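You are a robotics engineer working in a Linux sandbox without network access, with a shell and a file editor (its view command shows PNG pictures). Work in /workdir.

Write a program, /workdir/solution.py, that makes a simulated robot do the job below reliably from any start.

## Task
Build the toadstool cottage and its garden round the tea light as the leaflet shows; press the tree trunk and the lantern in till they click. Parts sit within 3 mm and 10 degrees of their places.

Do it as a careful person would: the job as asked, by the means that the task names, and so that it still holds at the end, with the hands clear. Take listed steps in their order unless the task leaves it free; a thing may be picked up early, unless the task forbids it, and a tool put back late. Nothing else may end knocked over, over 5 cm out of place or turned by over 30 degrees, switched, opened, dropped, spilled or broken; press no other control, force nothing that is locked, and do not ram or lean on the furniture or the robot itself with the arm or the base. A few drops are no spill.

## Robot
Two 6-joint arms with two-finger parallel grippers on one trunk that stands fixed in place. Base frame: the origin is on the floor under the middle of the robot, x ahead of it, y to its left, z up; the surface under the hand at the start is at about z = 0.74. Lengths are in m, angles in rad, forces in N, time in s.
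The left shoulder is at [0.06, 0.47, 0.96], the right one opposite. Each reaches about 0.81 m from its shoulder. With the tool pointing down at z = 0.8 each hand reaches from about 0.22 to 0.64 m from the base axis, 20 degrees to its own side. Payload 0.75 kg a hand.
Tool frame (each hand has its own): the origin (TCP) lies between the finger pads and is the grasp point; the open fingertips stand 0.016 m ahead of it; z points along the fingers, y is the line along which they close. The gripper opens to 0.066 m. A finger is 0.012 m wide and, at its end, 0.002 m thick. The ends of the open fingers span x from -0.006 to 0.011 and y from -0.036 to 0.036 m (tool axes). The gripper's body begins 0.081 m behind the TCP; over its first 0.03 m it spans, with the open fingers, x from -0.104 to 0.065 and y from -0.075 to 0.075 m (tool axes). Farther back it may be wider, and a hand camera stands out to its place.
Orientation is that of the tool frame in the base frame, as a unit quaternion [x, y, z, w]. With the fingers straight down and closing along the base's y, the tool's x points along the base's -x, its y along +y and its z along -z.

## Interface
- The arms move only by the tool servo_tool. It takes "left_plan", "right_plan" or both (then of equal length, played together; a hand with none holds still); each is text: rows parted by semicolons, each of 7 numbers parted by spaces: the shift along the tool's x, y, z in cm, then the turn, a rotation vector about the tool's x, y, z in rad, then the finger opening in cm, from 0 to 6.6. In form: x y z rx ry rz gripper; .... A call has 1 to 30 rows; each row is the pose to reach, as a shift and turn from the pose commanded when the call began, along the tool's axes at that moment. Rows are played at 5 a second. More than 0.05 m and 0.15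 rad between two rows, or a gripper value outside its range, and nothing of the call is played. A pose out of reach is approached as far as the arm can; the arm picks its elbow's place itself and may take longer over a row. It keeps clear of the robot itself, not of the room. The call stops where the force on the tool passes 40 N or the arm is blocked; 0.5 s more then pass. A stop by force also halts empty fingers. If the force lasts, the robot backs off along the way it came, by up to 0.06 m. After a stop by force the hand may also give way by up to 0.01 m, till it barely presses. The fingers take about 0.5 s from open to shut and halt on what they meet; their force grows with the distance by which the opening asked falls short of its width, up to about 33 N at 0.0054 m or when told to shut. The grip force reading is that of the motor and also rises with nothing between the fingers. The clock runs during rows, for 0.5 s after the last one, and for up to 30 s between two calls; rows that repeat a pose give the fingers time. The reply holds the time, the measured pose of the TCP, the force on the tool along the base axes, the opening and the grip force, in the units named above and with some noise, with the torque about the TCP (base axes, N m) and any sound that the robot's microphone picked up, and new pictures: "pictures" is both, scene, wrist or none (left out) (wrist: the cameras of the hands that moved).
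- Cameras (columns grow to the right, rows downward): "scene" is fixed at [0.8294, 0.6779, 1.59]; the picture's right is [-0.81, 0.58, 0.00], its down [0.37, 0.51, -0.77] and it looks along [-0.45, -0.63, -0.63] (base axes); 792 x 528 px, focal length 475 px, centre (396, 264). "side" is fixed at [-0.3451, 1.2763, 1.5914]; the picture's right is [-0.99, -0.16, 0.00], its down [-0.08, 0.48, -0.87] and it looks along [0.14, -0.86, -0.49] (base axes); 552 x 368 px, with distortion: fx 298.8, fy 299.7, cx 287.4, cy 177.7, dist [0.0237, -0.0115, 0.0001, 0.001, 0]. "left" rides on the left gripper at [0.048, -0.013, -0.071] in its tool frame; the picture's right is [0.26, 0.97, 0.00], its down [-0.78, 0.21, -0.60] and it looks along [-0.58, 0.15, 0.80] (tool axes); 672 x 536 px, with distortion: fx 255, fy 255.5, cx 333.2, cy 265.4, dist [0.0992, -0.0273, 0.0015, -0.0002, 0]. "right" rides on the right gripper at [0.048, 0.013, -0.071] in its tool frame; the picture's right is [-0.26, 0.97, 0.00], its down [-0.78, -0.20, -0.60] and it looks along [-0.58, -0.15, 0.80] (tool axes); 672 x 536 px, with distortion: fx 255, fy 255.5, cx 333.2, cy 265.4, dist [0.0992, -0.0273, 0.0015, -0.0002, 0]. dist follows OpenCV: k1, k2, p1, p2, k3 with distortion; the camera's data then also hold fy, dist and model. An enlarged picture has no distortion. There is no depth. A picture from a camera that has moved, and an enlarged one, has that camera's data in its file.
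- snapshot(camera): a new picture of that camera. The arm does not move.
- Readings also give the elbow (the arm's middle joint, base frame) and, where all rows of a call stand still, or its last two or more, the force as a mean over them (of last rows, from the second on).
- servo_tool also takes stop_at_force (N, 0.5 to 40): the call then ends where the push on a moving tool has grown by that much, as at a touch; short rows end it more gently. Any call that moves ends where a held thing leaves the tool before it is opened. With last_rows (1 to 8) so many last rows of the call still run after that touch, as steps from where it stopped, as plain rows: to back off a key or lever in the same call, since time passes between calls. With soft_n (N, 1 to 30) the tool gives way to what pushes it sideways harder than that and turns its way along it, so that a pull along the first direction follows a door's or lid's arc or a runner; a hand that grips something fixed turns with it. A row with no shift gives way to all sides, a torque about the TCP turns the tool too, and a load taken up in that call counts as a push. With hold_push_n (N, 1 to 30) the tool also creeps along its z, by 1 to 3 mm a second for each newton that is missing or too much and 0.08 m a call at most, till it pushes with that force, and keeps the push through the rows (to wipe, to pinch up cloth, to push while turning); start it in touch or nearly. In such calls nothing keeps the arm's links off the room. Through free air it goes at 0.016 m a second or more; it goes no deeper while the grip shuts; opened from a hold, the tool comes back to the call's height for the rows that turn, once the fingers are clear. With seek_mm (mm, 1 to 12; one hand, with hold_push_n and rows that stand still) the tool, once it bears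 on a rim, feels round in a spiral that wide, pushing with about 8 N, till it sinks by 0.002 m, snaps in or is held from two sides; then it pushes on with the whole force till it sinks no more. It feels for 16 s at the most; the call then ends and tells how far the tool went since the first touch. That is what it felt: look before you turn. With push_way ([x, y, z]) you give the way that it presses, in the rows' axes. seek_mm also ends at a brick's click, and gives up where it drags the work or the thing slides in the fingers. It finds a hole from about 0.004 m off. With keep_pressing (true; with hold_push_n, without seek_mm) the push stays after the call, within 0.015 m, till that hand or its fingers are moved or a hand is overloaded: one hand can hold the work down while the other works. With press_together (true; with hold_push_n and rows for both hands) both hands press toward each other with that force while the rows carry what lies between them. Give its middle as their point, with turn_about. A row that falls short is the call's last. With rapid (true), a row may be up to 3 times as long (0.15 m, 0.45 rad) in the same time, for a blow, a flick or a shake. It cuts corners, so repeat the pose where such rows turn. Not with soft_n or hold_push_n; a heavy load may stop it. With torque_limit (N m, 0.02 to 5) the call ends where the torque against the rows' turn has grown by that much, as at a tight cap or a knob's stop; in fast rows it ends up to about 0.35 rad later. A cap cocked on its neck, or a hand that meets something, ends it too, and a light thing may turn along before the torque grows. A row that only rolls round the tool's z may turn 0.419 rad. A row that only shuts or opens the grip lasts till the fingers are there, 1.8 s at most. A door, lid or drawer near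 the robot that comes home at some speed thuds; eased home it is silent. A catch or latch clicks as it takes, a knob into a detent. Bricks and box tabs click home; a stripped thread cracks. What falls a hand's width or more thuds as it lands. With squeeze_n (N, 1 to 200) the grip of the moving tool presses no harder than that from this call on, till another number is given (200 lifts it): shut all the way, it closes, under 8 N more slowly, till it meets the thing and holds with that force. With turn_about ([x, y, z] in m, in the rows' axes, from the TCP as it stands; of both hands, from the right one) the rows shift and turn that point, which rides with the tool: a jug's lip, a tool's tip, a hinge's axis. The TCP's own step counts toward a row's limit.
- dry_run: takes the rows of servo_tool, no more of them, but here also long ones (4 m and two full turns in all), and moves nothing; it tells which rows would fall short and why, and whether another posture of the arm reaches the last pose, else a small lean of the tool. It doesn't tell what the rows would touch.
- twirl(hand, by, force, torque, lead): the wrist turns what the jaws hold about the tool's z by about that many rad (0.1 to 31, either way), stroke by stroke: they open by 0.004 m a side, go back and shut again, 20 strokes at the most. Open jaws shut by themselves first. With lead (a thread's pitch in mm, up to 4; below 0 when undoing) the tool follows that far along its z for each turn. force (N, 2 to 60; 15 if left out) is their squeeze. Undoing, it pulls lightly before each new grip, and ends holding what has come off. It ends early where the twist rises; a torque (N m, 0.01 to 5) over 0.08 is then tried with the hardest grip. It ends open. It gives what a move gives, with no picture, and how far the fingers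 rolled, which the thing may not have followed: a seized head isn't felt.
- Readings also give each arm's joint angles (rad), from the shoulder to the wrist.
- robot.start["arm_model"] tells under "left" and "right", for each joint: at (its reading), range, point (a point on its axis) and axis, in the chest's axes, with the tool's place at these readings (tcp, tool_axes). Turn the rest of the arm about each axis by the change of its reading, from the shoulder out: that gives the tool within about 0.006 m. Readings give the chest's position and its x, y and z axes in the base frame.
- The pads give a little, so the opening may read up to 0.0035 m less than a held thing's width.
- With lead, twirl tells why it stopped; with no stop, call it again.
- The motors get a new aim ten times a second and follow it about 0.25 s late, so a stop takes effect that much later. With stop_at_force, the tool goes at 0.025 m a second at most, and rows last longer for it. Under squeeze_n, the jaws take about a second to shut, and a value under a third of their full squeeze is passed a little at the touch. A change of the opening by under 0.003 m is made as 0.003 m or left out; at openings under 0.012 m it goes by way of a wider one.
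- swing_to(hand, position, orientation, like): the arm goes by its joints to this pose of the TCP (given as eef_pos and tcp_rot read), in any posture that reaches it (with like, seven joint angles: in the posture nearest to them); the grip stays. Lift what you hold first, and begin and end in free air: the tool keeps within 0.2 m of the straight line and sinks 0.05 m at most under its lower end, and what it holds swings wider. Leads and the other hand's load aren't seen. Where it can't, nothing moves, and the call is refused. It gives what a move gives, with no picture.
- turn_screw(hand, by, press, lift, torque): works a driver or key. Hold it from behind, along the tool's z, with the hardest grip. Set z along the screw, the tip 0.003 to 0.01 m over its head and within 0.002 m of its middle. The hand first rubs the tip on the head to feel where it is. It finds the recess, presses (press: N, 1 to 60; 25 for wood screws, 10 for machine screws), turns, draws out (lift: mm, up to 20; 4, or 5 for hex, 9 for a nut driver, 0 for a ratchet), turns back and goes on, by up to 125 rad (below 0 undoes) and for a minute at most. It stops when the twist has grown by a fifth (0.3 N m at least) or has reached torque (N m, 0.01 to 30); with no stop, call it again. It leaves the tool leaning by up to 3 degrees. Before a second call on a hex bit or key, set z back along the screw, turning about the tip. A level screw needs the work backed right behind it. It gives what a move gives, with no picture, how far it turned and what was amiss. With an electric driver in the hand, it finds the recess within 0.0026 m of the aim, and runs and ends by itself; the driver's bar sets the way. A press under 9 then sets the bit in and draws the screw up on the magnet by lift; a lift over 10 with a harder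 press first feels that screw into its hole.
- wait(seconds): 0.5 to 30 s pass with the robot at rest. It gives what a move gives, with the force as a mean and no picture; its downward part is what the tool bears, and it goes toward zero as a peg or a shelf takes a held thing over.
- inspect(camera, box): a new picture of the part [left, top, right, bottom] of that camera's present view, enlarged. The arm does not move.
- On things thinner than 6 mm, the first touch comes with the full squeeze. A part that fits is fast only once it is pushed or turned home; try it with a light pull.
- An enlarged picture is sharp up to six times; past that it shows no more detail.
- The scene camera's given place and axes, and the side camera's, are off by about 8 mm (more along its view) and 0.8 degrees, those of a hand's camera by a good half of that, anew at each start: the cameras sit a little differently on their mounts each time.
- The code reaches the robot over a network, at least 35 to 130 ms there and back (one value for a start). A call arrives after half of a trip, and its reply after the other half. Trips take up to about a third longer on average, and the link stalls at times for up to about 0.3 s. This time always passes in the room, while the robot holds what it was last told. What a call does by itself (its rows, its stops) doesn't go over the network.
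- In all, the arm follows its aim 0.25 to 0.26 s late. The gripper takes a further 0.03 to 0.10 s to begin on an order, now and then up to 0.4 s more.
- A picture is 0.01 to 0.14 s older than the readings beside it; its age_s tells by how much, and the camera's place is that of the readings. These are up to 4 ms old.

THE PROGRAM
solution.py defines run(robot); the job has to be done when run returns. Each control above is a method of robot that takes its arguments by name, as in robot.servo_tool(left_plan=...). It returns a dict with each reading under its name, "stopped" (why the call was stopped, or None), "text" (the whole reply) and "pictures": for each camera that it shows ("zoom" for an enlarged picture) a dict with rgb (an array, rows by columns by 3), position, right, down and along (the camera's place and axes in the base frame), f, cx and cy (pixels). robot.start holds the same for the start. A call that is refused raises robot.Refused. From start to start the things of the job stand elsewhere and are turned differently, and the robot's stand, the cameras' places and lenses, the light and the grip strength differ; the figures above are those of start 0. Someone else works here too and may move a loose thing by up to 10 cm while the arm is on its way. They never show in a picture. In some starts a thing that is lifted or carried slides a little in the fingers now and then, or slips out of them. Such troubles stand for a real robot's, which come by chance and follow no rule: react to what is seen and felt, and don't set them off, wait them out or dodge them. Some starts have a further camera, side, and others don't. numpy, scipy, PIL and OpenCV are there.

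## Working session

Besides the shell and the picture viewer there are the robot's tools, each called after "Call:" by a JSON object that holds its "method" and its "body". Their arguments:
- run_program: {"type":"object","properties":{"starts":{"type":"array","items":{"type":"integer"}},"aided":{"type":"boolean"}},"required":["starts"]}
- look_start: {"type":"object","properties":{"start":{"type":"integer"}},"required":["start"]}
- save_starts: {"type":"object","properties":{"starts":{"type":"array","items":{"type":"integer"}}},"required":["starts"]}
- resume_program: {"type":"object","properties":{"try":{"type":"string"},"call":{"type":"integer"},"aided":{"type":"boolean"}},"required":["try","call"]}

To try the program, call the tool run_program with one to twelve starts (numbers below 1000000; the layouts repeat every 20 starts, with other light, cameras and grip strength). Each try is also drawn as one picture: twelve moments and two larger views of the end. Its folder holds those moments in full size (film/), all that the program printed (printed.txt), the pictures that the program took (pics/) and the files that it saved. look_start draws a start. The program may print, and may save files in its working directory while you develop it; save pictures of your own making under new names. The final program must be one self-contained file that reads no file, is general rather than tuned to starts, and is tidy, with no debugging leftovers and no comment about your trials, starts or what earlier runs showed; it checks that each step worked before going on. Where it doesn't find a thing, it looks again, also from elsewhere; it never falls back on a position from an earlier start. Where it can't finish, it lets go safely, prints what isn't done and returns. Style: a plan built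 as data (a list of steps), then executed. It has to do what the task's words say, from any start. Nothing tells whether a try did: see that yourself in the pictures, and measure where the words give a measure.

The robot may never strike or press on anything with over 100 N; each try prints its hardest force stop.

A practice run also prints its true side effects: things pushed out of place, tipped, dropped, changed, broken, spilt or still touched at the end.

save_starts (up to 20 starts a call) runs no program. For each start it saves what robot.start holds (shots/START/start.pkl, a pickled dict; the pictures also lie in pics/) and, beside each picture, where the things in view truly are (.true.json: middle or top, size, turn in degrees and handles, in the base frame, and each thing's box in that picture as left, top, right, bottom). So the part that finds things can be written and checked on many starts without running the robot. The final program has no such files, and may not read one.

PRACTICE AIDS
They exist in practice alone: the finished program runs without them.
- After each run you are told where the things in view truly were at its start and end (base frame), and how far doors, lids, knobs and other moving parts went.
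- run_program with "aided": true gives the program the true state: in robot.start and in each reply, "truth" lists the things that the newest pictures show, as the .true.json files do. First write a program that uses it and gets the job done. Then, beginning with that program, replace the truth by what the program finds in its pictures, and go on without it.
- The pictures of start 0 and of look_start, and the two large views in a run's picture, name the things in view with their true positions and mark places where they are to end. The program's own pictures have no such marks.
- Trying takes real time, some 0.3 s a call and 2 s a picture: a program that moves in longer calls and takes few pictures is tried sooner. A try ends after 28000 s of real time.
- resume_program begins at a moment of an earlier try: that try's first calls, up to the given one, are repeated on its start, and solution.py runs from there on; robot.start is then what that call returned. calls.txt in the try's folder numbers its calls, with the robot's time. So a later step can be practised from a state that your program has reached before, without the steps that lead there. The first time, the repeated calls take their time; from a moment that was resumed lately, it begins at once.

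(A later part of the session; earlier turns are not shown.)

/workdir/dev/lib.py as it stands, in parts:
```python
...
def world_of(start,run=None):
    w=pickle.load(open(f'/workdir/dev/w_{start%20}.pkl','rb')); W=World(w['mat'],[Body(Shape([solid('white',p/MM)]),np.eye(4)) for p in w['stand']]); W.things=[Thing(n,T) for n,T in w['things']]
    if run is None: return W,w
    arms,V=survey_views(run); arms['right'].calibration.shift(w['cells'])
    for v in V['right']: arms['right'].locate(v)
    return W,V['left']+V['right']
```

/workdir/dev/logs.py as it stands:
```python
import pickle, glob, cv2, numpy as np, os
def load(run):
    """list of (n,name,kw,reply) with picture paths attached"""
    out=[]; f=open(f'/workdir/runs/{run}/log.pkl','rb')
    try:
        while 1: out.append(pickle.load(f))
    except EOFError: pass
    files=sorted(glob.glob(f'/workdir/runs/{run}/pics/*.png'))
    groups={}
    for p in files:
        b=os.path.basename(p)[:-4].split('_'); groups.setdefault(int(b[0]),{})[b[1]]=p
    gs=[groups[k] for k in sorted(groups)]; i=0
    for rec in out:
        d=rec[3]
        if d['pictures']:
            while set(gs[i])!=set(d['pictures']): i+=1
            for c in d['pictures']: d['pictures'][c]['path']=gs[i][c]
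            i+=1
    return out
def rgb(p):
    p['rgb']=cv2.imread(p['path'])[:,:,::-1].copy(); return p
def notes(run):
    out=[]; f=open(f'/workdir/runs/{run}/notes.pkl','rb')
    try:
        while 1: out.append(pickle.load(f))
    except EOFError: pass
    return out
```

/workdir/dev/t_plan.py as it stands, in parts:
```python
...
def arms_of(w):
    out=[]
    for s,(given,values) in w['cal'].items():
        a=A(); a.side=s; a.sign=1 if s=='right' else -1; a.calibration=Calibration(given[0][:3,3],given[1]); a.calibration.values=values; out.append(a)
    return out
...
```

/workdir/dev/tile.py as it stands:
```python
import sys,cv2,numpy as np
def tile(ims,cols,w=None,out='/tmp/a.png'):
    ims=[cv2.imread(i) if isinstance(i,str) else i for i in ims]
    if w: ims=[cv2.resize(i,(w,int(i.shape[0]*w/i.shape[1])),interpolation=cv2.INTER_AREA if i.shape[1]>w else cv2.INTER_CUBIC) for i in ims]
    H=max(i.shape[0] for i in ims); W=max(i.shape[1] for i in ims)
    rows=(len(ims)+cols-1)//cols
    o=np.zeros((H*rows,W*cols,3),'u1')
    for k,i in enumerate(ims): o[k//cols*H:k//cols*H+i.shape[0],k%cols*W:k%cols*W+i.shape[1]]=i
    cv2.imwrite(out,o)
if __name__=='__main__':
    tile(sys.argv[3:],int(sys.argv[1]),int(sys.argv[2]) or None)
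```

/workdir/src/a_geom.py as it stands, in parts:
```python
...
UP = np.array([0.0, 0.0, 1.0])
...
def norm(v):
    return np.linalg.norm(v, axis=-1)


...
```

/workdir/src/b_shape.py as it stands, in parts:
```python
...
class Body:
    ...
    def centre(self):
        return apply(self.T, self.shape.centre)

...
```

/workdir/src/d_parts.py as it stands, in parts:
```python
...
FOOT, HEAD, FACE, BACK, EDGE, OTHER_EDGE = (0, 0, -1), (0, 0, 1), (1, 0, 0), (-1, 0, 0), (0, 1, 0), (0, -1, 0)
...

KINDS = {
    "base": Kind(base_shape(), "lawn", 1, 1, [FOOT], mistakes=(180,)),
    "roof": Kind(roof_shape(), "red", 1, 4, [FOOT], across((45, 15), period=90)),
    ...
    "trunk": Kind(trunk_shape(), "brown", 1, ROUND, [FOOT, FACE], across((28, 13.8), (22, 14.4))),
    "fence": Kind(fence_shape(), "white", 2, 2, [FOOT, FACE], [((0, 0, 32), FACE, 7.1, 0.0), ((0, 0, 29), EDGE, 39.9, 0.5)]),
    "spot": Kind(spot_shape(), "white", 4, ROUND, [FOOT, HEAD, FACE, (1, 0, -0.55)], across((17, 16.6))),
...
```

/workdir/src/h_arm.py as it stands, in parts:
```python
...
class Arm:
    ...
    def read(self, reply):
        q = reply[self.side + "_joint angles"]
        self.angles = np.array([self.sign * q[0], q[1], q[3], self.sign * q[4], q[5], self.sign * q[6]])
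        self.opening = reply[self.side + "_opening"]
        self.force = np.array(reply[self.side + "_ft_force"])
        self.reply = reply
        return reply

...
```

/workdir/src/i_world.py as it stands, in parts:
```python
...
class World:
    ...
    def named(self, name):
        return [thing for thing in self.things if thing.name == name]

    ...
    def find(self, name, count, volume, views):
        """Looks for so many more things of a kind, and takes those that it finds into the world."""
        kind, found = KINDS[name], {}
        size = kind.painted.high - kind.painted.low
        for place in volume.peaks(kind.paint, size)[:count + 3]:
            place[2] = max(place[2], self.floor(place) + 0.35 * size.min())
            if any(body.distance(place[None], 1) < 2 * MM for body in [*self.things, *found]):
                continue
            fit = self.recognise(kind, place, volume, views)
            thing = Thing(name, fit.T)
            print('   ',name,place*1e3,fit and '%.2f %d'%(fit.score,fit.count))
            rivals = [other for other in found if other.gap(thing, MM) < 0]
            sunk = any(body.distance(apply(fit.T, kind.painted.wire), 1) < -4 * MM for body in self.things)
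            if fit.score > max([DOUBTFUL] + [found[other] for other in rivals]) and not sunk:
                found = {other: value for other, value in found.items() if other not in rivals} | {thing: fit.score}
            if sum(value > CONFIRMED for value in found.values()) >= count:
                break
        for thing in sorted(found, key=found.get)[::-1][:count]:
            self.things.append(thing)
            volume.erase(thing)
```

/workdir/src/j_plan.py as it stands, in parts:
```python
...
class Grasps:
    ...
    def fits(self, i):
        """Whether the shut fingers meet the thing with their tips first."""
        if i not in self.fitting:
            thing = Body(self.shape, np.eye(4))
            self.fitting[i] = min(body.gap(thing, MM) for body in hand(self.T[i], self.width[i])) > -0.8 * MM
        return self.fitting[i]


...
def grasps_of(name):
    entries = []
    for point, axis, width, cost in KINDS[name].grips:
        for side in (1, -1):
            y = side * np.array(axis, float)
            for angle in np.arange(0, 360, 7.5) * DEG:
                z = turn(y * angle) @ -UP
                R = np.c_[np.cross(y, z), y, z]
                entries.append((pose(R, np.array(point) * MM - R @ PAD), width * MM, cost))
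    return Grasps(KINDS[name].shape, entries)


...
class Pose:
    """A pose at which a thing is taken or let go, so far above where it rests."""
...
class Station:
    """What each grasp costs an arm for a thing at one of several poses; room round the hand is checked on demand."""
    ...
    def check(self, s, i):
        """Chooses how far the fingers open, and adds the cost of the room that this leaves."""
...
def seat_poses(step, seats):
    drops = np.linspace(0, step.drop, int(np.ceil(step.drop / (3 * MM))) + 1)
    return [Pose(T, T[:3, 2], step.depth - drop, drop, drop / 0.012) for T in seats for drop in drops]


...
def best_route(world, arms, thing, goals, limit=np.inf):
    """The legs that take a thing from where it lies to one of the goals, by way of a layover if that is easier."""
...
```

```bash
cd /workdir && cat dev/lib.py dev/t_find.py dev/t_plan.py dev/mk.py dev/x_log.py dev/py dev/par; cat /tmp/exp.py
```

```text
"""loads the src modules into one namespace"""
import glob,sys,os,pickle,json,time
sys.path.insert(0,'/workdir/dev')
for _f in sorted(glob.glob('/workdir/src/*.py')): exec(compile(open(_f).read(),_f,'exec'))
from tile import tile
import logs
np.set_printoptions(precision=2,suppress=True,linewidth=200)
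KIND={'electric tea light':'tea light','cottage wall':'wall','brown door panel':'door','blue window panel':'window','red toadstool roof':'roof','white roof spot':'spot','large tree tier':'large tier','medium tree tier':'medium tier','small tree tier':'small tier','white fence':'fence','tree trunk':'trunk'}
def truth(start): return json.load(open(f'/workdir/shots/{start%20}/pics/000_scene.true.json'))['things']
def all_truth(start):
    out=[]
    for f in sorted(glob.glob(f'/workdir/shots/{start%20}/pics/*.true.json')):
        for t in json.load(open(f))['things']:
            if not any(o['name']==t['name'] and np.allclose(o['centre'],t['centre'],atol=2e-3) for o in out): out.append(t)
    return out
def origin(start):
    """base centre on the mat top, in the robot's frame"""
    t=[t for t in all_truth(start) if t['name']=='tree trunk'][0]['centre']
    return np.array([round(t[0]-0.12+0.05,3),round(t[1]+0.3,3),0.749])
def truth_pose(t,o):
    k=KIND[t['name']]; yaw=t['yaw']*DEG+(np.pi/2 if k in('wall','window','fence') else -np.pi/2 if k=='door' else 0)
    return k,pose(rot_z(yaw),np.r_[t['centre'][:2],t['foot_top_z'][0]]-o)
def upright(v,P,size,px=400):
    P=np.array(P,float); z=P-v.eye; d=norm(z); z/=d; x=np.cross(z,UP) if abs(z[2])<0.97 else np.cross(np.cross(z,[0,-1.,0]),z); x=unit(x); y=np.cross(z,x)
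    w=View(dict(rgb=np.zeros((px,px,3),'u1'),f=px*d/size,cx=px/2,cy=px/2),pose(np.c_[x,y,z],v.eye))
    uv=np.stack(np.meshgrid(np.arange(px),np.arange(px)),-1).reshape(-1,2)
    w.rgb=sample(v.rgb,v.project(w.eye+w.rays(uv)).reshape(px,px,2),cv2.INTER_CUBIC); w.balance=v.balance; return w
def draw(v,bodies,im=None,col=(0,255,0),r=7,sp=5):
    im=v.rgb[:,:,::-1].copy() if im is None else im
    for b in bodies:
        P=b.shape.outline(inverse(v.T)@b.T,sp/v.focal[0])[0]
        for p in v.project(apply(b.T,P)): cv2.circle(im,tuple(np.int32(p*8)),r,col,-1,cv2.LINE_AA,3)
    return im
def closeups():
    V=pickle.load(open('/workdir/dev/V.pkl','rb')); o=origin(0)
    return [(n,side,View(logs.rgb(dict(p)),shifted(T,-o))) for n,side,p,T in V]
def show_edges(v,b,others=(),reach=1e-3,px=380,size=None,label=None):
    w=upright(v,b.centre,size or b.shape.radius*2.1,px); im=w.rgb[:,:,::-1].copy(); e=find_edges(v,b,reach,others)
    if e is not None:
        for p,q,s,ql in zip(w.project(e.points),w.project(e.points+e.outward*e.offset[:,None]),e.support,e.quality):
            cv2.circle(im,tuple(np.int32(p*8)),9,(0,255,0) if s>0.5 else (0,200,255) if s>0.25 else (0,0,255) if ql>0.25 else (255,0,255),-1,cv2.LINE_AA,3)
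            if ql>0.25: cv2.line(im,tuple(np.int32(p*8)),tuple(np.int32(q*8)),(255,255,0),1,cv2.LINE_AA,3)
    if label is not None: cv2.putText(im,str(label),(5,20),0,0.6,(0,0,255),2)
    return im
SHAPES={k:v.shape for k,v in KINDS.items()}
def survey_views(run,n=24):
    """replays the survey pictures of a run: arms, {side: views}"""
    L=logs.load(run); st=L[0][3]
    for p in st['pictures'].values(): logs.rgb(p)
    class R: start=st
    arms={s:Arm(R,s) for s in('left','right')}; V={s:[] for s in arms}
    for rec in L[1:]:
        for s in arms:
            if s in rec[3]['pictures'] and sum(map(len,V.values()))<n:
                logs.rgb(rec[3]['pictures'][s]); arms[s].read(rec[3]); V[s].append(arms[s].look())
    for s in arms:
        for v in V[s]: arms[s].locate(v)
    return arms,V
def world_of(start,run=None):
    w=pickle.load(open(f'/workdir/dev/w_{start%20}.pkl','rb')); W=World(w['mat'],[Body(Shape([solid('white',p/MM)]),np.eye(4)) for p in w['stand']]); W.things=[Thing(n,T) for n,T in w['things']]
    if run is None: return W,w
    arms,V=survey_views(run); arms['right'].calibration.shift(w['cells'])
    for v in V['right']: arms['right'].locate(v)
    return W,V['left']+V['right']
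from lib import *
import io,contextlib
def process(run,verbose=False):
    start=int(run.split('start')[1]); t0=time.time(); f=f'/tmp/sv_{run}.pkl'
    arms,V=survey_views(run); t1=time.time(); out=io.StringIO()
    with contextlib.redirect_stdout(out):
        B={}
        for s in V: w=World(); w.find('base',1,Volume(V[s],[[0.35,-0.25],[0.7,0.2]],0.025),V[s]); B[s]=w.things
        if not all(B.values()): sys.stderr.write(out.getvalue())
        d=B['left'][0].T[:3,3]-B['right'][0].T[:3,3]; cells=np.round(d/CELL)*CELL*(1,1,0); arms['right'].calibration.shift(cells)
        for v in V['right']: arms['right'].locate(v)
        views=V['left']+V['right']; t2=time.time(); vol=Volume(views,WORKSPACE); mat=vol.mat(); t3=time.time()
        stand=vol.leaflets(mat[1,0]+0.01); [(vol.erase(b,0),vol.erase(b,0.04,0.5)) for b in stand]; w=World(mat,stand); vol.erase(w.slab,-MM)
        for name,kind in KINDS.items(): w.find(name,kind.count,vol,views)
        things=w.things
    if verbose: print(out.getvalue())
    o=origin(start)-things[0].T[:3,3]*(1,1,0); msg=[]
    for t in all_truth(start):
        if t['name'] not in KIND: continue
        k,T=truth_pose(t,o); c=np.array(t['centre'])-o; m=[x for x in things if x.name==k]
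        if not m: msg.append(k+' MISSING'); continue
        x=min(m,key=lambda x:norm(x.centre-c)); e=norm(x.centre-c)*1e3; tilt=angle_between(x.T[:3,2],UP)/DEG
        per=360/KINDS[k].turns; yaw=(difference(x.T,T)[2]/DEG+per/2)%per-per/2 if per>50 and tilt<5 else 0
        if e>2 or abs(tilt-t['tilt'])>4 or abs(yaw)>3: msg.append(f"{k} e={e:.1f} tilt {tilt:.0f}/{t['tilt']} yaw {yaw:.0f}")
    sc={}
    for x in things: sc.setdefault(x.name,[]).append(fit_body(x.shape,x.T,best_views(views,x.centre,7,w.screens(x.centre,[x])),certainty(0.01,1e-3),(0.8,),w.screens(x.centre,[x])).score)
    print(run,'placed',sum(bool(v.sighting and v.sighting.placed) for v in views),'tie',(d-cells)*1e3,'mat',(mat.mean(0)-things[0].T[:2,3])*1e3,len(stand),'t %.0f %.0f %.0f %.0f'%(t1-t0,t2-t1,t3-t2,time.time()-t3),msg)
    print('    ',' '.join(k[:6]+':'+','.join('%.2f'%s for s in v) for k,v in sc.items()),'LACK' ,[k for k in KINDS if len(sc.get(k,[]))<KINDS[k].count])
    pickle.dump(dict(things=[(x.name,x.T) for x in things],mat=mat,stand=[b.shape.points for b in stand],cal={s:(a.calibration.given,a.calibration.values) for s,a in arms.items()},cells=cells),open(f'/workdir/dev/w_{start%20}.pkl','wb'))
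    return things,views,vol
if __name__=='__main__':
    for r in sys.argv[2:]: process(r,sys.argv[1]=='v')
from lib import *
class A: pass
def arms_of(w):
    out=[]
    for s,(given,values) in w['cal'].items():
        a=A(); a.side=s; a.sign=1 if s=='right' else -1; a.calibration=Calibration(given[0][:3,3],given[1]); a.calibration.values=values; out.append(a)
    return out
def tilt(h): return '%.0f%s'%(np.degrees(np.arccos(-h.tool[2,2])),'' if h.tool[2,0]<=0.02 else 'u')
def simulate(W,arms,label):
    done=[]; line=[]; t0=time.time()
    for step in PLAN:
        host=W.named(step.host)[0]; seats=[host.T@T for T in step.seats]; seats=[T for T in seats if all(norm(T[:3,3]-d.T[:3,3])>0.003 or d.name!=step.part for d in done)]
        t1=time.time(); goals=seat_poses(step,seats); best=None
        for th in [t for t in W.named(step.part) if t not in done]:
            route,cost=best_route(W,arms,th,goals)
            if best is None or cost<best[1]: best=route,cost,th
        route,cost,th=best; done.append(th)
        if route:
            th.T=route[-1].holds[-1].pose.T; h=route[-1].holds[-1]
            line.append(f"{step.part[:4]}:{cost:.1f}"+''.join(f"{l.arm.side[0].upper()}{tilt(l.holds[0])}>{tilt(l.holds[1])}" for l in route)+(f"d{h.pose.drop*1e3:.0f}" if h.pose.drop else '')+(f"[{time.time()-t1:.0f}s]" if time.time()-t1>4 else ''))
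        else: th.T=seats[0]; line.append(step.part+':NONE[%.0fs]'%(time.time()-t1))
    print(label,'%.0fs'%(time.time()-t0),' '.join(line))
if __name__=='__main__':
    for s in sys.argv[2:]:
        W,w=world_of(int(s)); simulate(W,arms_of(w),s)
import glob,sys
src=''.join(open(f).read() for f in sorted(glob.glob('/workdir/src/*.py')))
if len(sys.argv)>1: src+=open('/workdir/dev/x_log.py').read()+''.join(open(f).read() for f in sys.argv[1:])
open('/workdir/solution.py','w').write(src); compile(src,'s','exec'); print(len(src.splitlines()),'lines')

import pickle, time
class Logged:
    def __init__(s,robot):
        s.robot=robot; s.start=robot.start; s.Refused=robot.Refused; s.f=open('log.pkl','wb'); s.n=0; s.put('start',{},robot.start,0)
    def put(s,name,kw,r,dt):
        d={k:v for k,v in r.items() if k!='pictures'}
        d['pictures']={c:{a:b for a,b in p.items() if a!='rgb'} for c,p in (r.get('pictures') or {}).items()}
        pickle.dump((s.n,name,kw,d,dt),s.f); s.f.flush(); s.n+=1
    def __getattr__(s,name):
        def call(**kw):
            t=time.time(); r=getattr(s.robot,name)(**kw); s.put(name,kw,r,time.time()-t); return r
        return call
def note(robot,tag,**data):
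    with open('notes.pkl','ab') as f: pickle.dump((robot.n-1,tag,data),f)
np.set_printoptions(precision=2,suppress=True,linewidth=200)
#!/bin/bash
PYTHONPATH=$PYTHONPATH:/workdir/dev OMP_NUM_THREADS=1 OPENBLAS_NUM_THREADS=1 exec python "$@"
#!/bin/bash
# par script mode runs... : two processes
s=$1; m=$2; shift 2; a=(); b=(); i=0
for r in "$@"; do if ((i++%2)); then b+=($r); else a+=($r); fi; done
/workdir/dev/py $s $m "${a[@]}" > /tmp/o1 2>&1 & /workdir/dev/py $s $m "${b[@]}" > /tmp/o2 2>&1; wait; cat /tmp/o1 /tmp/o2
SURVEY=[(0.3, 0.2, 0.15, 60, 10, 60), (0.45, 0.25, 0.15, 90, 25, 30), (0.55, 0.25, 0.15, 30, 10, -60), (0.35, 0.35, 0.15, -30, 10, -60), (0.3, 0.1, 0.15, -60, 10, -30), (0.5, 0.05, 0.15, -30, 40, 0), (0.55, 0.25, 0.15, 0, 10, 60), (0.55, 0.35, 0.15, -60, 10, 0), (0.5, 0.1, 0.15, -120, 25, 0), (0.5, 0.15, 0.15, -120, 10, 0), (0.4, 0.35, 0.15, -120, 10, -60), (0.45, 0.4, 0.15, -60, 40, 0)]
def rest(arm): return np.array([0.0,-0.3,1.85,0.0,1.4,0.0])
def run(robot):
    robot=Logged(robot); arms=[Arm(robot,s) for s in('left','right')]
    for arm in arms: arm.swing(rest(arm))
    for arm in arms:
        for x,y,z,az,tilt,roll in SURVEY:
            m=-arm.sign; T=pose(leaning(m*az*DEG,tilt*DEG,m*roll*DEG),np.array([x,m*y,z+0.01+MAT_HEIGHT])-arm.socket); a=backward(T)
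            ok=arm.play([*eased([arm.aim,a]),a,a],pictures='wrist'); v=arm.look()
            if not ok: print('stopped',arm.reply['stopped'])
        arm.play(eased([arm.aim,rest(arm)]))
    print(arm.reply['clock'])
```

View /workdir/start0/pics/000_scene.png

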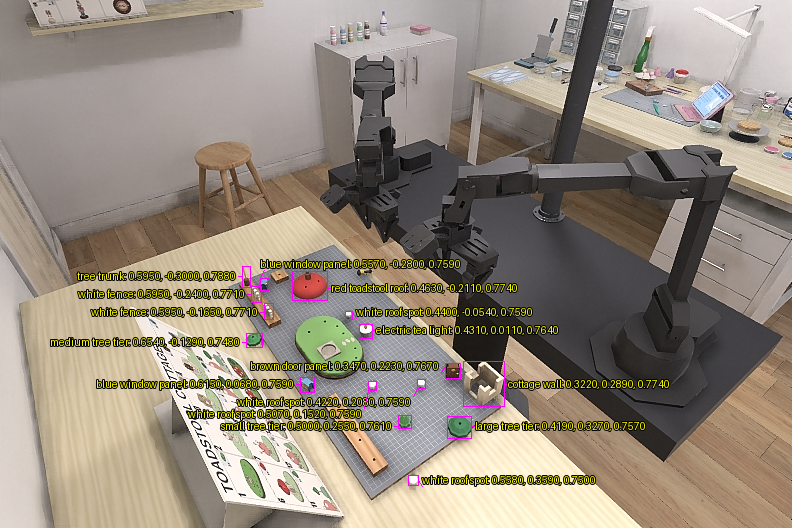

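```bash
cd /workdir && cat > /tmp/f.py <<'E'
from lib import *
from t_plan import arms_of
W,w=world_of(1); arms=arms_of(w)
done=[]
for step in PLAN[:14]:
    host=W.named(step.host)[0]; seats=[host.T@T for T in step.seats]; seats=[T for T in seats if all(norm(T[:3,3]-d.T[:3,3])>0.003 or d.name!=step.part for d in done)]
    th=[t for t in W.named(step.part) if t not in done][0]; th.T=seats[0]; done.append(th)
step=PLAN[14]; base=W.named('base')[0]; print(base.T)
th=W.named('fence')[0]; print(th.T); g=grasps_of('fence')
print([int(g.fits(i)) for i in range(len(g.T)) if g.T[i][2,2]<-0.3])
for k in (0,1):
  for arm in arms:
    st=Station(W,arm,th,g,seat_poses(step,[base.T@step.seats[k]])[:1]); s0=Station(W,arm,th,g,[Pose(th.T,UP)])
    out=[]
    for s,i in np.argwhere(np.isfinite(st.costs)):
        c=st.costs[s,i]; st.check(s,i)
        for q in range(2):
            if np.isfinite(s0.costs[q,i]) and (q,i) not in s0.openings: s0.check(q,i)
        if np.isfinite(st.costs[s,i]): out.append('%d:%.0f:%.1f/%.1f'%(g.width[i]*1e3,np.degrees(np.arccos(-st.tools[s,i][2,2])),st.costs[s,i],s0.costs[:,i].min()))
    print(k,arm.side,out)
E
dev/py /tmp/f.py
```

```text
[[ 1.    0.   -0.    0.47]
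 [-0.    1.   -0.   -0.09]
 [ 0.    0.    1.    0.  ]
 [ 0.    0.    0.    1.  ]]
[[ 1.   -0.   -0.02  0.54]
 [ 0.    1.    0.   -0.26]
 [ 0.02 -0.    1.    0.  ]
 [ 0.    0.    0.    1.  ]]
[1, 1, 1, 1, 1, 1, 1, 1, 1, 1, 1, 1, 1, 1, 1, 1, 1, 1, 1, 1, 1, 1, 1, 1, 1, 1, 1, 1, 1, 1, 1, 1, 1, 1, 1, 1, 1, 1, 1, 1, 1, 1, 1, 1, 1, 1, 1, 1, 1, 1, 1, 1, 1, 1, 1, 1, 1, 1, 1, 1, 1, 1, 1, 1, 1, 1, 1, 1, 1, 1, 1, 1, 1, 1, 1, 1]
0 left ['39:67:2.7/inf', '39:60:1.9/inf', '39:52:1.4/inf', '39:45:0.9/inf', '39:37:0.4/inf', '39:30:0.1/inf', '39:22:0.1/inf', '39:15:0.5/inf', '39:15:0.5/inf', '39:22:0.3/inf', '39:30:0.3/inf', '39:37:0.5/inf', '39:45:1.0/inf', '39:52:1.6/inf', '39:15:0.5/inf', '39:22:0.3/inf', '39:30:0.3/inf', '39:37:0.5/inf', '39:45:1.0/inf', '39:52:1.6/inf', '39:67:2.7/inf', '39:60:1.9/inf', '39:52:1.4/inf', '39:45:0.9/inf', '39:37:0.4/inf', '39:30:0.1/inf', '39:22:0.1/inf', '39:15:0.5/inf']
0 right ['39:52:1.1/inf', '39:45:0.7/1.5', '39:37:0.4/1.2', '39:30:0.3/0.6', '39:22:0.2/0.1', '39:15:0.2/0.0', '39:0:2.6/0.0', '39:7:0.6/0.0', '39:15:0.2/0.2', '39:22:0.2/0.3', '39:30:0.3/0.8', '39:37:0.4/1.2', '39:45:0.6/1.3', '39:52:1.2/inf', '39:0:2.6/0.0', '39:7:0.6/0.0', '39:15:0.2/0.2', '39:22:0.2/0.3', '39:30:0.3/0.8', '39:37:0.4/1.2', '39:45:0.6/1.3', '39:52:1.2/inf', '39:52:1.1/inf', '39:45:0.7/1.5', '39:37:0.4/1.2', '39:30:0.3/0.6', '39:22:0.2/0.1', '39:15:0.2/0.0']
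1 left []
1 right ['7:8:1.5/0.0', '7:15:0.5/0.1', '7:23:0.2/0.1', '7:30:0.3/0.2', '7:38:0.4/0.4', '7:45:0.7/1.5', '7:53:1.2/inf', '7:68:2.5/inf', '7:60:1.8/inf', '7:53:1.2/3.3', '7:45:0.8/0.9', '7:38:0.5/0.4', '7:30:0.2/0.2', '7:23:0.5/0.1', '7:15:1.8/0.1', '39:68:2.8/inf', '39:60:2.0/inf', '39:53:1.4/inf', '39:45:1.1/1.5', '39:38:0.9/1.2', '39:30:0.6/0.6', '39:23:1.0/0.1', '39:15:0.8/0.2', '39:23:0.7/0.3', '39:30:0.7/0.8', '39:38:1.0/1.2', '39:45:1.2/1.3', '39:53:1.7/inf', '7:68:2.5/inf', '7:60:1.8/inf', '7:53:1.2/3.3', '7:45:0.8/0.9', '7:38:0.5/0.4', '7:30:0.2/0.2', '7:23:0.5/0.1', '7:15:1.8/0.1', '7:8:1.5/0.0', '7:15:0.5/0.1', '7:23:0.2/0.1', '7:30:0.3/0.2', '7:38:0.4/0.4', '7:45:0.7/1.5', '7:53:1.2/inf', '39:15:0.8/0.2', '39:23:0.7/0.3', '39:30:0.7/0.8', '39:38:1.0/1.2', '39:45:1.2/1.3', '39:53:1.7/inf', '39:68:2.8/inf', '39:60:2.0/inf', '39:53:1.4/inf', '39:45:1.1/1.5', '39:38:0.9/1.2', '39:30:0.6/0.6', '39:23:1.0/0.1']
```

```bash
cd /workdir && cat > /tmp/f.py <<'E'
from lib import *
from t_plan import arms_of
W,w=world_of(1); arms=arms_of(w)
done=[]
for step in PLAN[:14]:
    host=W.named(step.host)[0]; seats=[host.T@T for T in step.seats]; seats=[T for T in seats if all(norm(T[:3,3]-d.T[:3,3])>0.003 or d.name!=step.part for d in done)]
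    th=[t for t in W.named(step.part) if t not in done][0]; th.T=seats[0]; done.append(th)
step=PLAN[14]; base=W.named('base')[0]
for th in W.named('fence'):
  print(th.T[:3,3]*1e3)
  for k in (0,1):
    route,cost=best_route(W,arms,th,seat_poses(step,[base.T@step.seats[k]])); print(k,cost,[(l.arm.side,l.holds[0].width) for l in route])
for t in W.things: print(t.name,t.T[:3,3]*1e3)
E
dev/py /tmp/f.py
```

```text
[ 540.31 -255.2     4.02]
0 0.7465797672256376 [('right', np.float64(0.0399))]
1 0.313386301317749 [('right', np.float64(0.0070999999999999995))]
[ 540.18 -329.94    3.95]
0 0.7376868243894396 [('right', np.float64(0.0399))]
1 0.24802736302511952 [('right', np.float64(0.0070999999999999995))]
base [469.89 -89.97   0.06]
roof [481.88 -66.06  65.1 ]
rack [541.04 126.79  -0.45]
rack [ 541.64 -317.32   -0.6 ]
block [ 455.06 -379.6     1.07]
wall [481.89 -66.01  20.1 ]
tea light [481.89 -66.01  22.1 ]
large tier [ 489.85 -144.04   39.9 ]
medium tier [ 489.84 -144.06   55.6 ]
small tier [ 489.84 -144.08   70.6 ]
window [481.88 -90.58  42.06]
window [481.9  -41.48  42.13]
door [457.34 -66.    26.49]
lantern [ 588.59 -168.01   -4.31]
trunk [ 489.85 -144.      9.  ]
fence [ 540.31 -255.2     4.02]
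fence [ 540.18 -329.94    3.95]
spot [503.6  -66.09  79.97]
spot [481.89 -44.36  79.99]
spot [460.16 -66.07  79.96]
spot [481.87 -87.8   79.93]
```

```bash
cd /workdir && cat >> /tmp/f.py <<'E'
a,b=W.named('fence'); b.T=base.T@step.seats[1]
print(best_route(W,arms,a,seat_poses(step,[base.T@step.seats[0]]))[1])
E
dev/py /tmp/f.py | tail -1; dev/py dev/t_plan.py q 1
```

```text
0.7465797672256376
1 93s tea :0.1R15u>15u wall:0.5R30>30 door:0.2R0>0 wind:0.3R7>8[11s] wind:6.7L45>45uR15>15[4s] roof:0.1R15>15 spot:0.4R13>10ud3[33s] spot:0.5R15>9ud3[16s] spot:0.8L14u>39ud3[15s] spot:4.3L60>55d3[6s] trun:0.0R7>8 larg:3.0L8>8R8>8 medi:0.1R14u>8 smal:3.0L8>8R8>8 fenc:0.2R22u>23u fenc:0.7R16>15 lant:1.4R34>52u
```

```bash
cd /workdir && sed -i 's/world_of(1)/world_of(int(sys.argv[1]))/' /tmp/f.py && for s in 5 8; do dev/py /tmp/f.py $s | grep -v -E "^(spot|window|door|tea|wall|roof|.* tier)"; done
```

```text
[ 600.65 -230.13    4.2 ]
0 inf []
1 0.40459662826999937 [('right', np.float64(0.0070999999999999995))]
[ 600.47 -154.94    4.06]
0 inf []
1 0.5870484561072984 [('right', np.float64(0.0070999999999999995))]
base [529.88  10.01   0.08]
rack [600.46 229.1    0.08]
rack [ 600.86 -217.18   -0.6 ]
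block [ 514.62 -279.18    0.55]
lantern [381.65 -57.3    5.68]
trunk [549.89 -43.98   9.09]
fence [ 600.65 -230.13    4.2 ]
fence [ 600.47 -154.94    4.06]
inf
[ 550.43 -230.09    3.98]
0 inf []
1 0.33239046884868306 [('right', np.float64(0.0070999999999999995))]
[ 550.46 -155.33    4.04]
0 inf []
1 0.3466115703064707 [('right', np.float64(0.0070999999999999995))]
base [479.89  10.02   0.15]
rack [550.47 229.01   0.08]
rack [ 550.98 -217.07   -0.42]
block [ 464.69 -281.1     0.34]
lantern [ 364.19 -332.48    5.42]
trunk [499.9  -43.97   9.18]
fence [ 550.43 -230.09    3.98]
fence [ 550.46 -155.33    4.04]
inf
```

```bash
cd /workdir && python - <<'E'
import re
p='src/j_plan.py'; s=open(p).read()
s=s.replace("        for side in (1, -1):\n","        for side in (1, -1) if KINDS[name].turns == 1 else (1,):\n")
open(p,'w').write(s)
p='src/d_parts.py'; s=open(p).read()
s=s.replace('''[((0, 0, 32), FACE, 7.1, 0.0), ((0, 0, 29), EDGE, 39.9, 0.5)]),''','''FENCE_GRIPS),''')
s=s.replace('''
KINDS = {''','''FENCE_GRIPS = ([((0, y, 31.5), FACE, 7.1, abs(y) * 0.02) for y in (-14, 0, 14)]
               + [((x, 0, 28), EDGE, 39.9, 0.5 + abs(x) * 0.2) for x in (-2.5, 0, 2.5)])

KINDS = {''')
open(p,'w').write(s)
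p='src/i_world.py'; s=open(p).read()
s=s.replace("""            print('   ',name,place*1e3,fit and '%.2f %d'%(fit.score,fit.count))\n""","")
open(p,'w').write(s)
p='dev/t_plan.py'; s=open(p).read()
s=s.replace("for th in [t for t in W.named(step.part) if t not in done]:","for th in sorted([t for t in W.named(step.part) if t not in done],key=lambda t:-abs(t.centre[1]))[:1]:")
open(p,'w').write(s)
E
dev/par dev/t_plan.py q 1 2 4 5 6 8 12 15
```

```text
1 16s tea :0.1R15u>15u wall:0.5R30>30 door:0.2R0>0 wind:6.6L45>45uR8>8 wind:0.4R14>15 roof:0.1R15>15 spot:0.8L14u>39ud3 spot:1.1L23u>45ud3 spot:0.5R15>10ud3 spot:0.9R29>11d3 trun:0.0R7>8 larg:3.0L8>8R8>8 medi:0.1R14u>8 smal:3.0L8>8R8>8 fenc:0.2R22u>23u fenc:0.8R16>15 lant:1.4R34>52u
4 17s tea :0.2L23>23 wall:0.6L20>30 door:0.5L23>23 wind:0.6L22u>23u wind:0.8L29>30 roof:1.5R45>45 spot:0.4L20u>24d3 spot:0.5L1>24d3 spot:1.8L37>20d3 spot:1.9L45>27d3 trun:0.5R30>30 larg:2.9L30u>30ud18[6s] medi:0.6R29>30 smal:0.8L30>30 fenc:0.9R37>37 fenc:9.3R46u>45L60>30u lant:1.2R43>45u
6 14s tea :0.3L3>30 wall:1.9L22u>22u door:5.2R38>37d21 wind:1.8R37>37d3 wind:1.2L23>22 roof:0.7R37>37 spot:0.6L8>31d3 spot:0.7L13u>39ud3 spot:2.2R36>36d3 spot:3.2L51>29d3 trun:0.1R23>22 larg:3.2L8>8R23>22 medi:0.3R22>22 smal:3.5L52>52d3 fenc:0.4R22u>22u fenc:8.9R47u>45L52>37u lant:2.2R43>45u
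12 15s tea :0.3L3>30 wall:0.8L20>30 door:1.8R37>37d6 wind:2.0R37>37d3 wind:0.9L30>30 roof:0.7R38>37 spot:0.6L14u>31d3 spot:0.7L20>39d3 spot:4.8L45>26d3 spot:2.4L43>26d3 trun:0.2R22>22 larg:3.2L0>0R23>22 medi:0.2R22>22 smal:2.4L45>45 fenc:0.4R30>30 fenc:8.9R46u>45L52>37u lant:8.0R41>41R41u>45
2 7s tea :0.8L37u>37u wall:1.5L37u>37u door:6.2R30>30L45>45d9 wind:1.8L38>37d3 window:NONE[0s] roof:0.8L37>37 spot:0.8L16>38d3 spot:1.1L22>44d3 spot:NONE[2s] spot:NONE[1s] trun:0.5R30>30 larg:3.7L15>15R30>30 medi:0.5R14>37 smal:3.6L15>15R30>30 fenc:1.7R32>30 fenc:8.8R47u>45L52>37u lant:1.3R35u>52
5 15s tea :0.9R37>37 wall:1.0L30u>30u door:0.8L30>30 wind:0.9L23>22 wind:1.8R14u>37ud9 roof:0.8R38>37 spot:0.6L7u>31ud3 spot:1.2L30>31d3 spot:2.3L44>26d3 spot:2.4L45>26d3 trun:0.2R23>22 larg:3.2L0>0R30>30 medi:0.4R23>22 smal:2.3L45>45 fenc:0.4R29>30 fenc:8.9R46u>45L52>37u lant:1.9L28>60u
8 16s tea :0.4R30>30 wall:0.3L22>22 door:0.5L15>15 wind:0.6L14>15 wind:1.0L29>30 roof:0.4R30>30 spot:0.4L1>24d3 spot:0.6L8>12d3 spot:1.4L36>20d3 spot:1.5L38>20d3 trun:0.1R15>15 larg:0.1R22>22 medi:0.1R6>22 smal:0.9L30>30 fenc:0.3R22u>22u fenc:8.8R46u>45L38u>52 lant:1.6R28u>60
15 17s tea :0.5R3u>37u wall:0.8L21>30 door:1.3L22>23 wind:0.8L29>30 wind:3.4R39>37d3 roof:0.7R37>37 spot:0.5L7>31d3 spot:0.6L8>31d3 spot:1.5R30>38d3 spot:5.4R36>24uL17>51d3 trun:0.1R23>22 larg:3.4L6>23R23>22 medi:0.2R22>22 smal:2.3L45>45 fenc:0.4R22u>22u fenc:9.2R46u>45L52>37u lantern:NONE[1s]
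```

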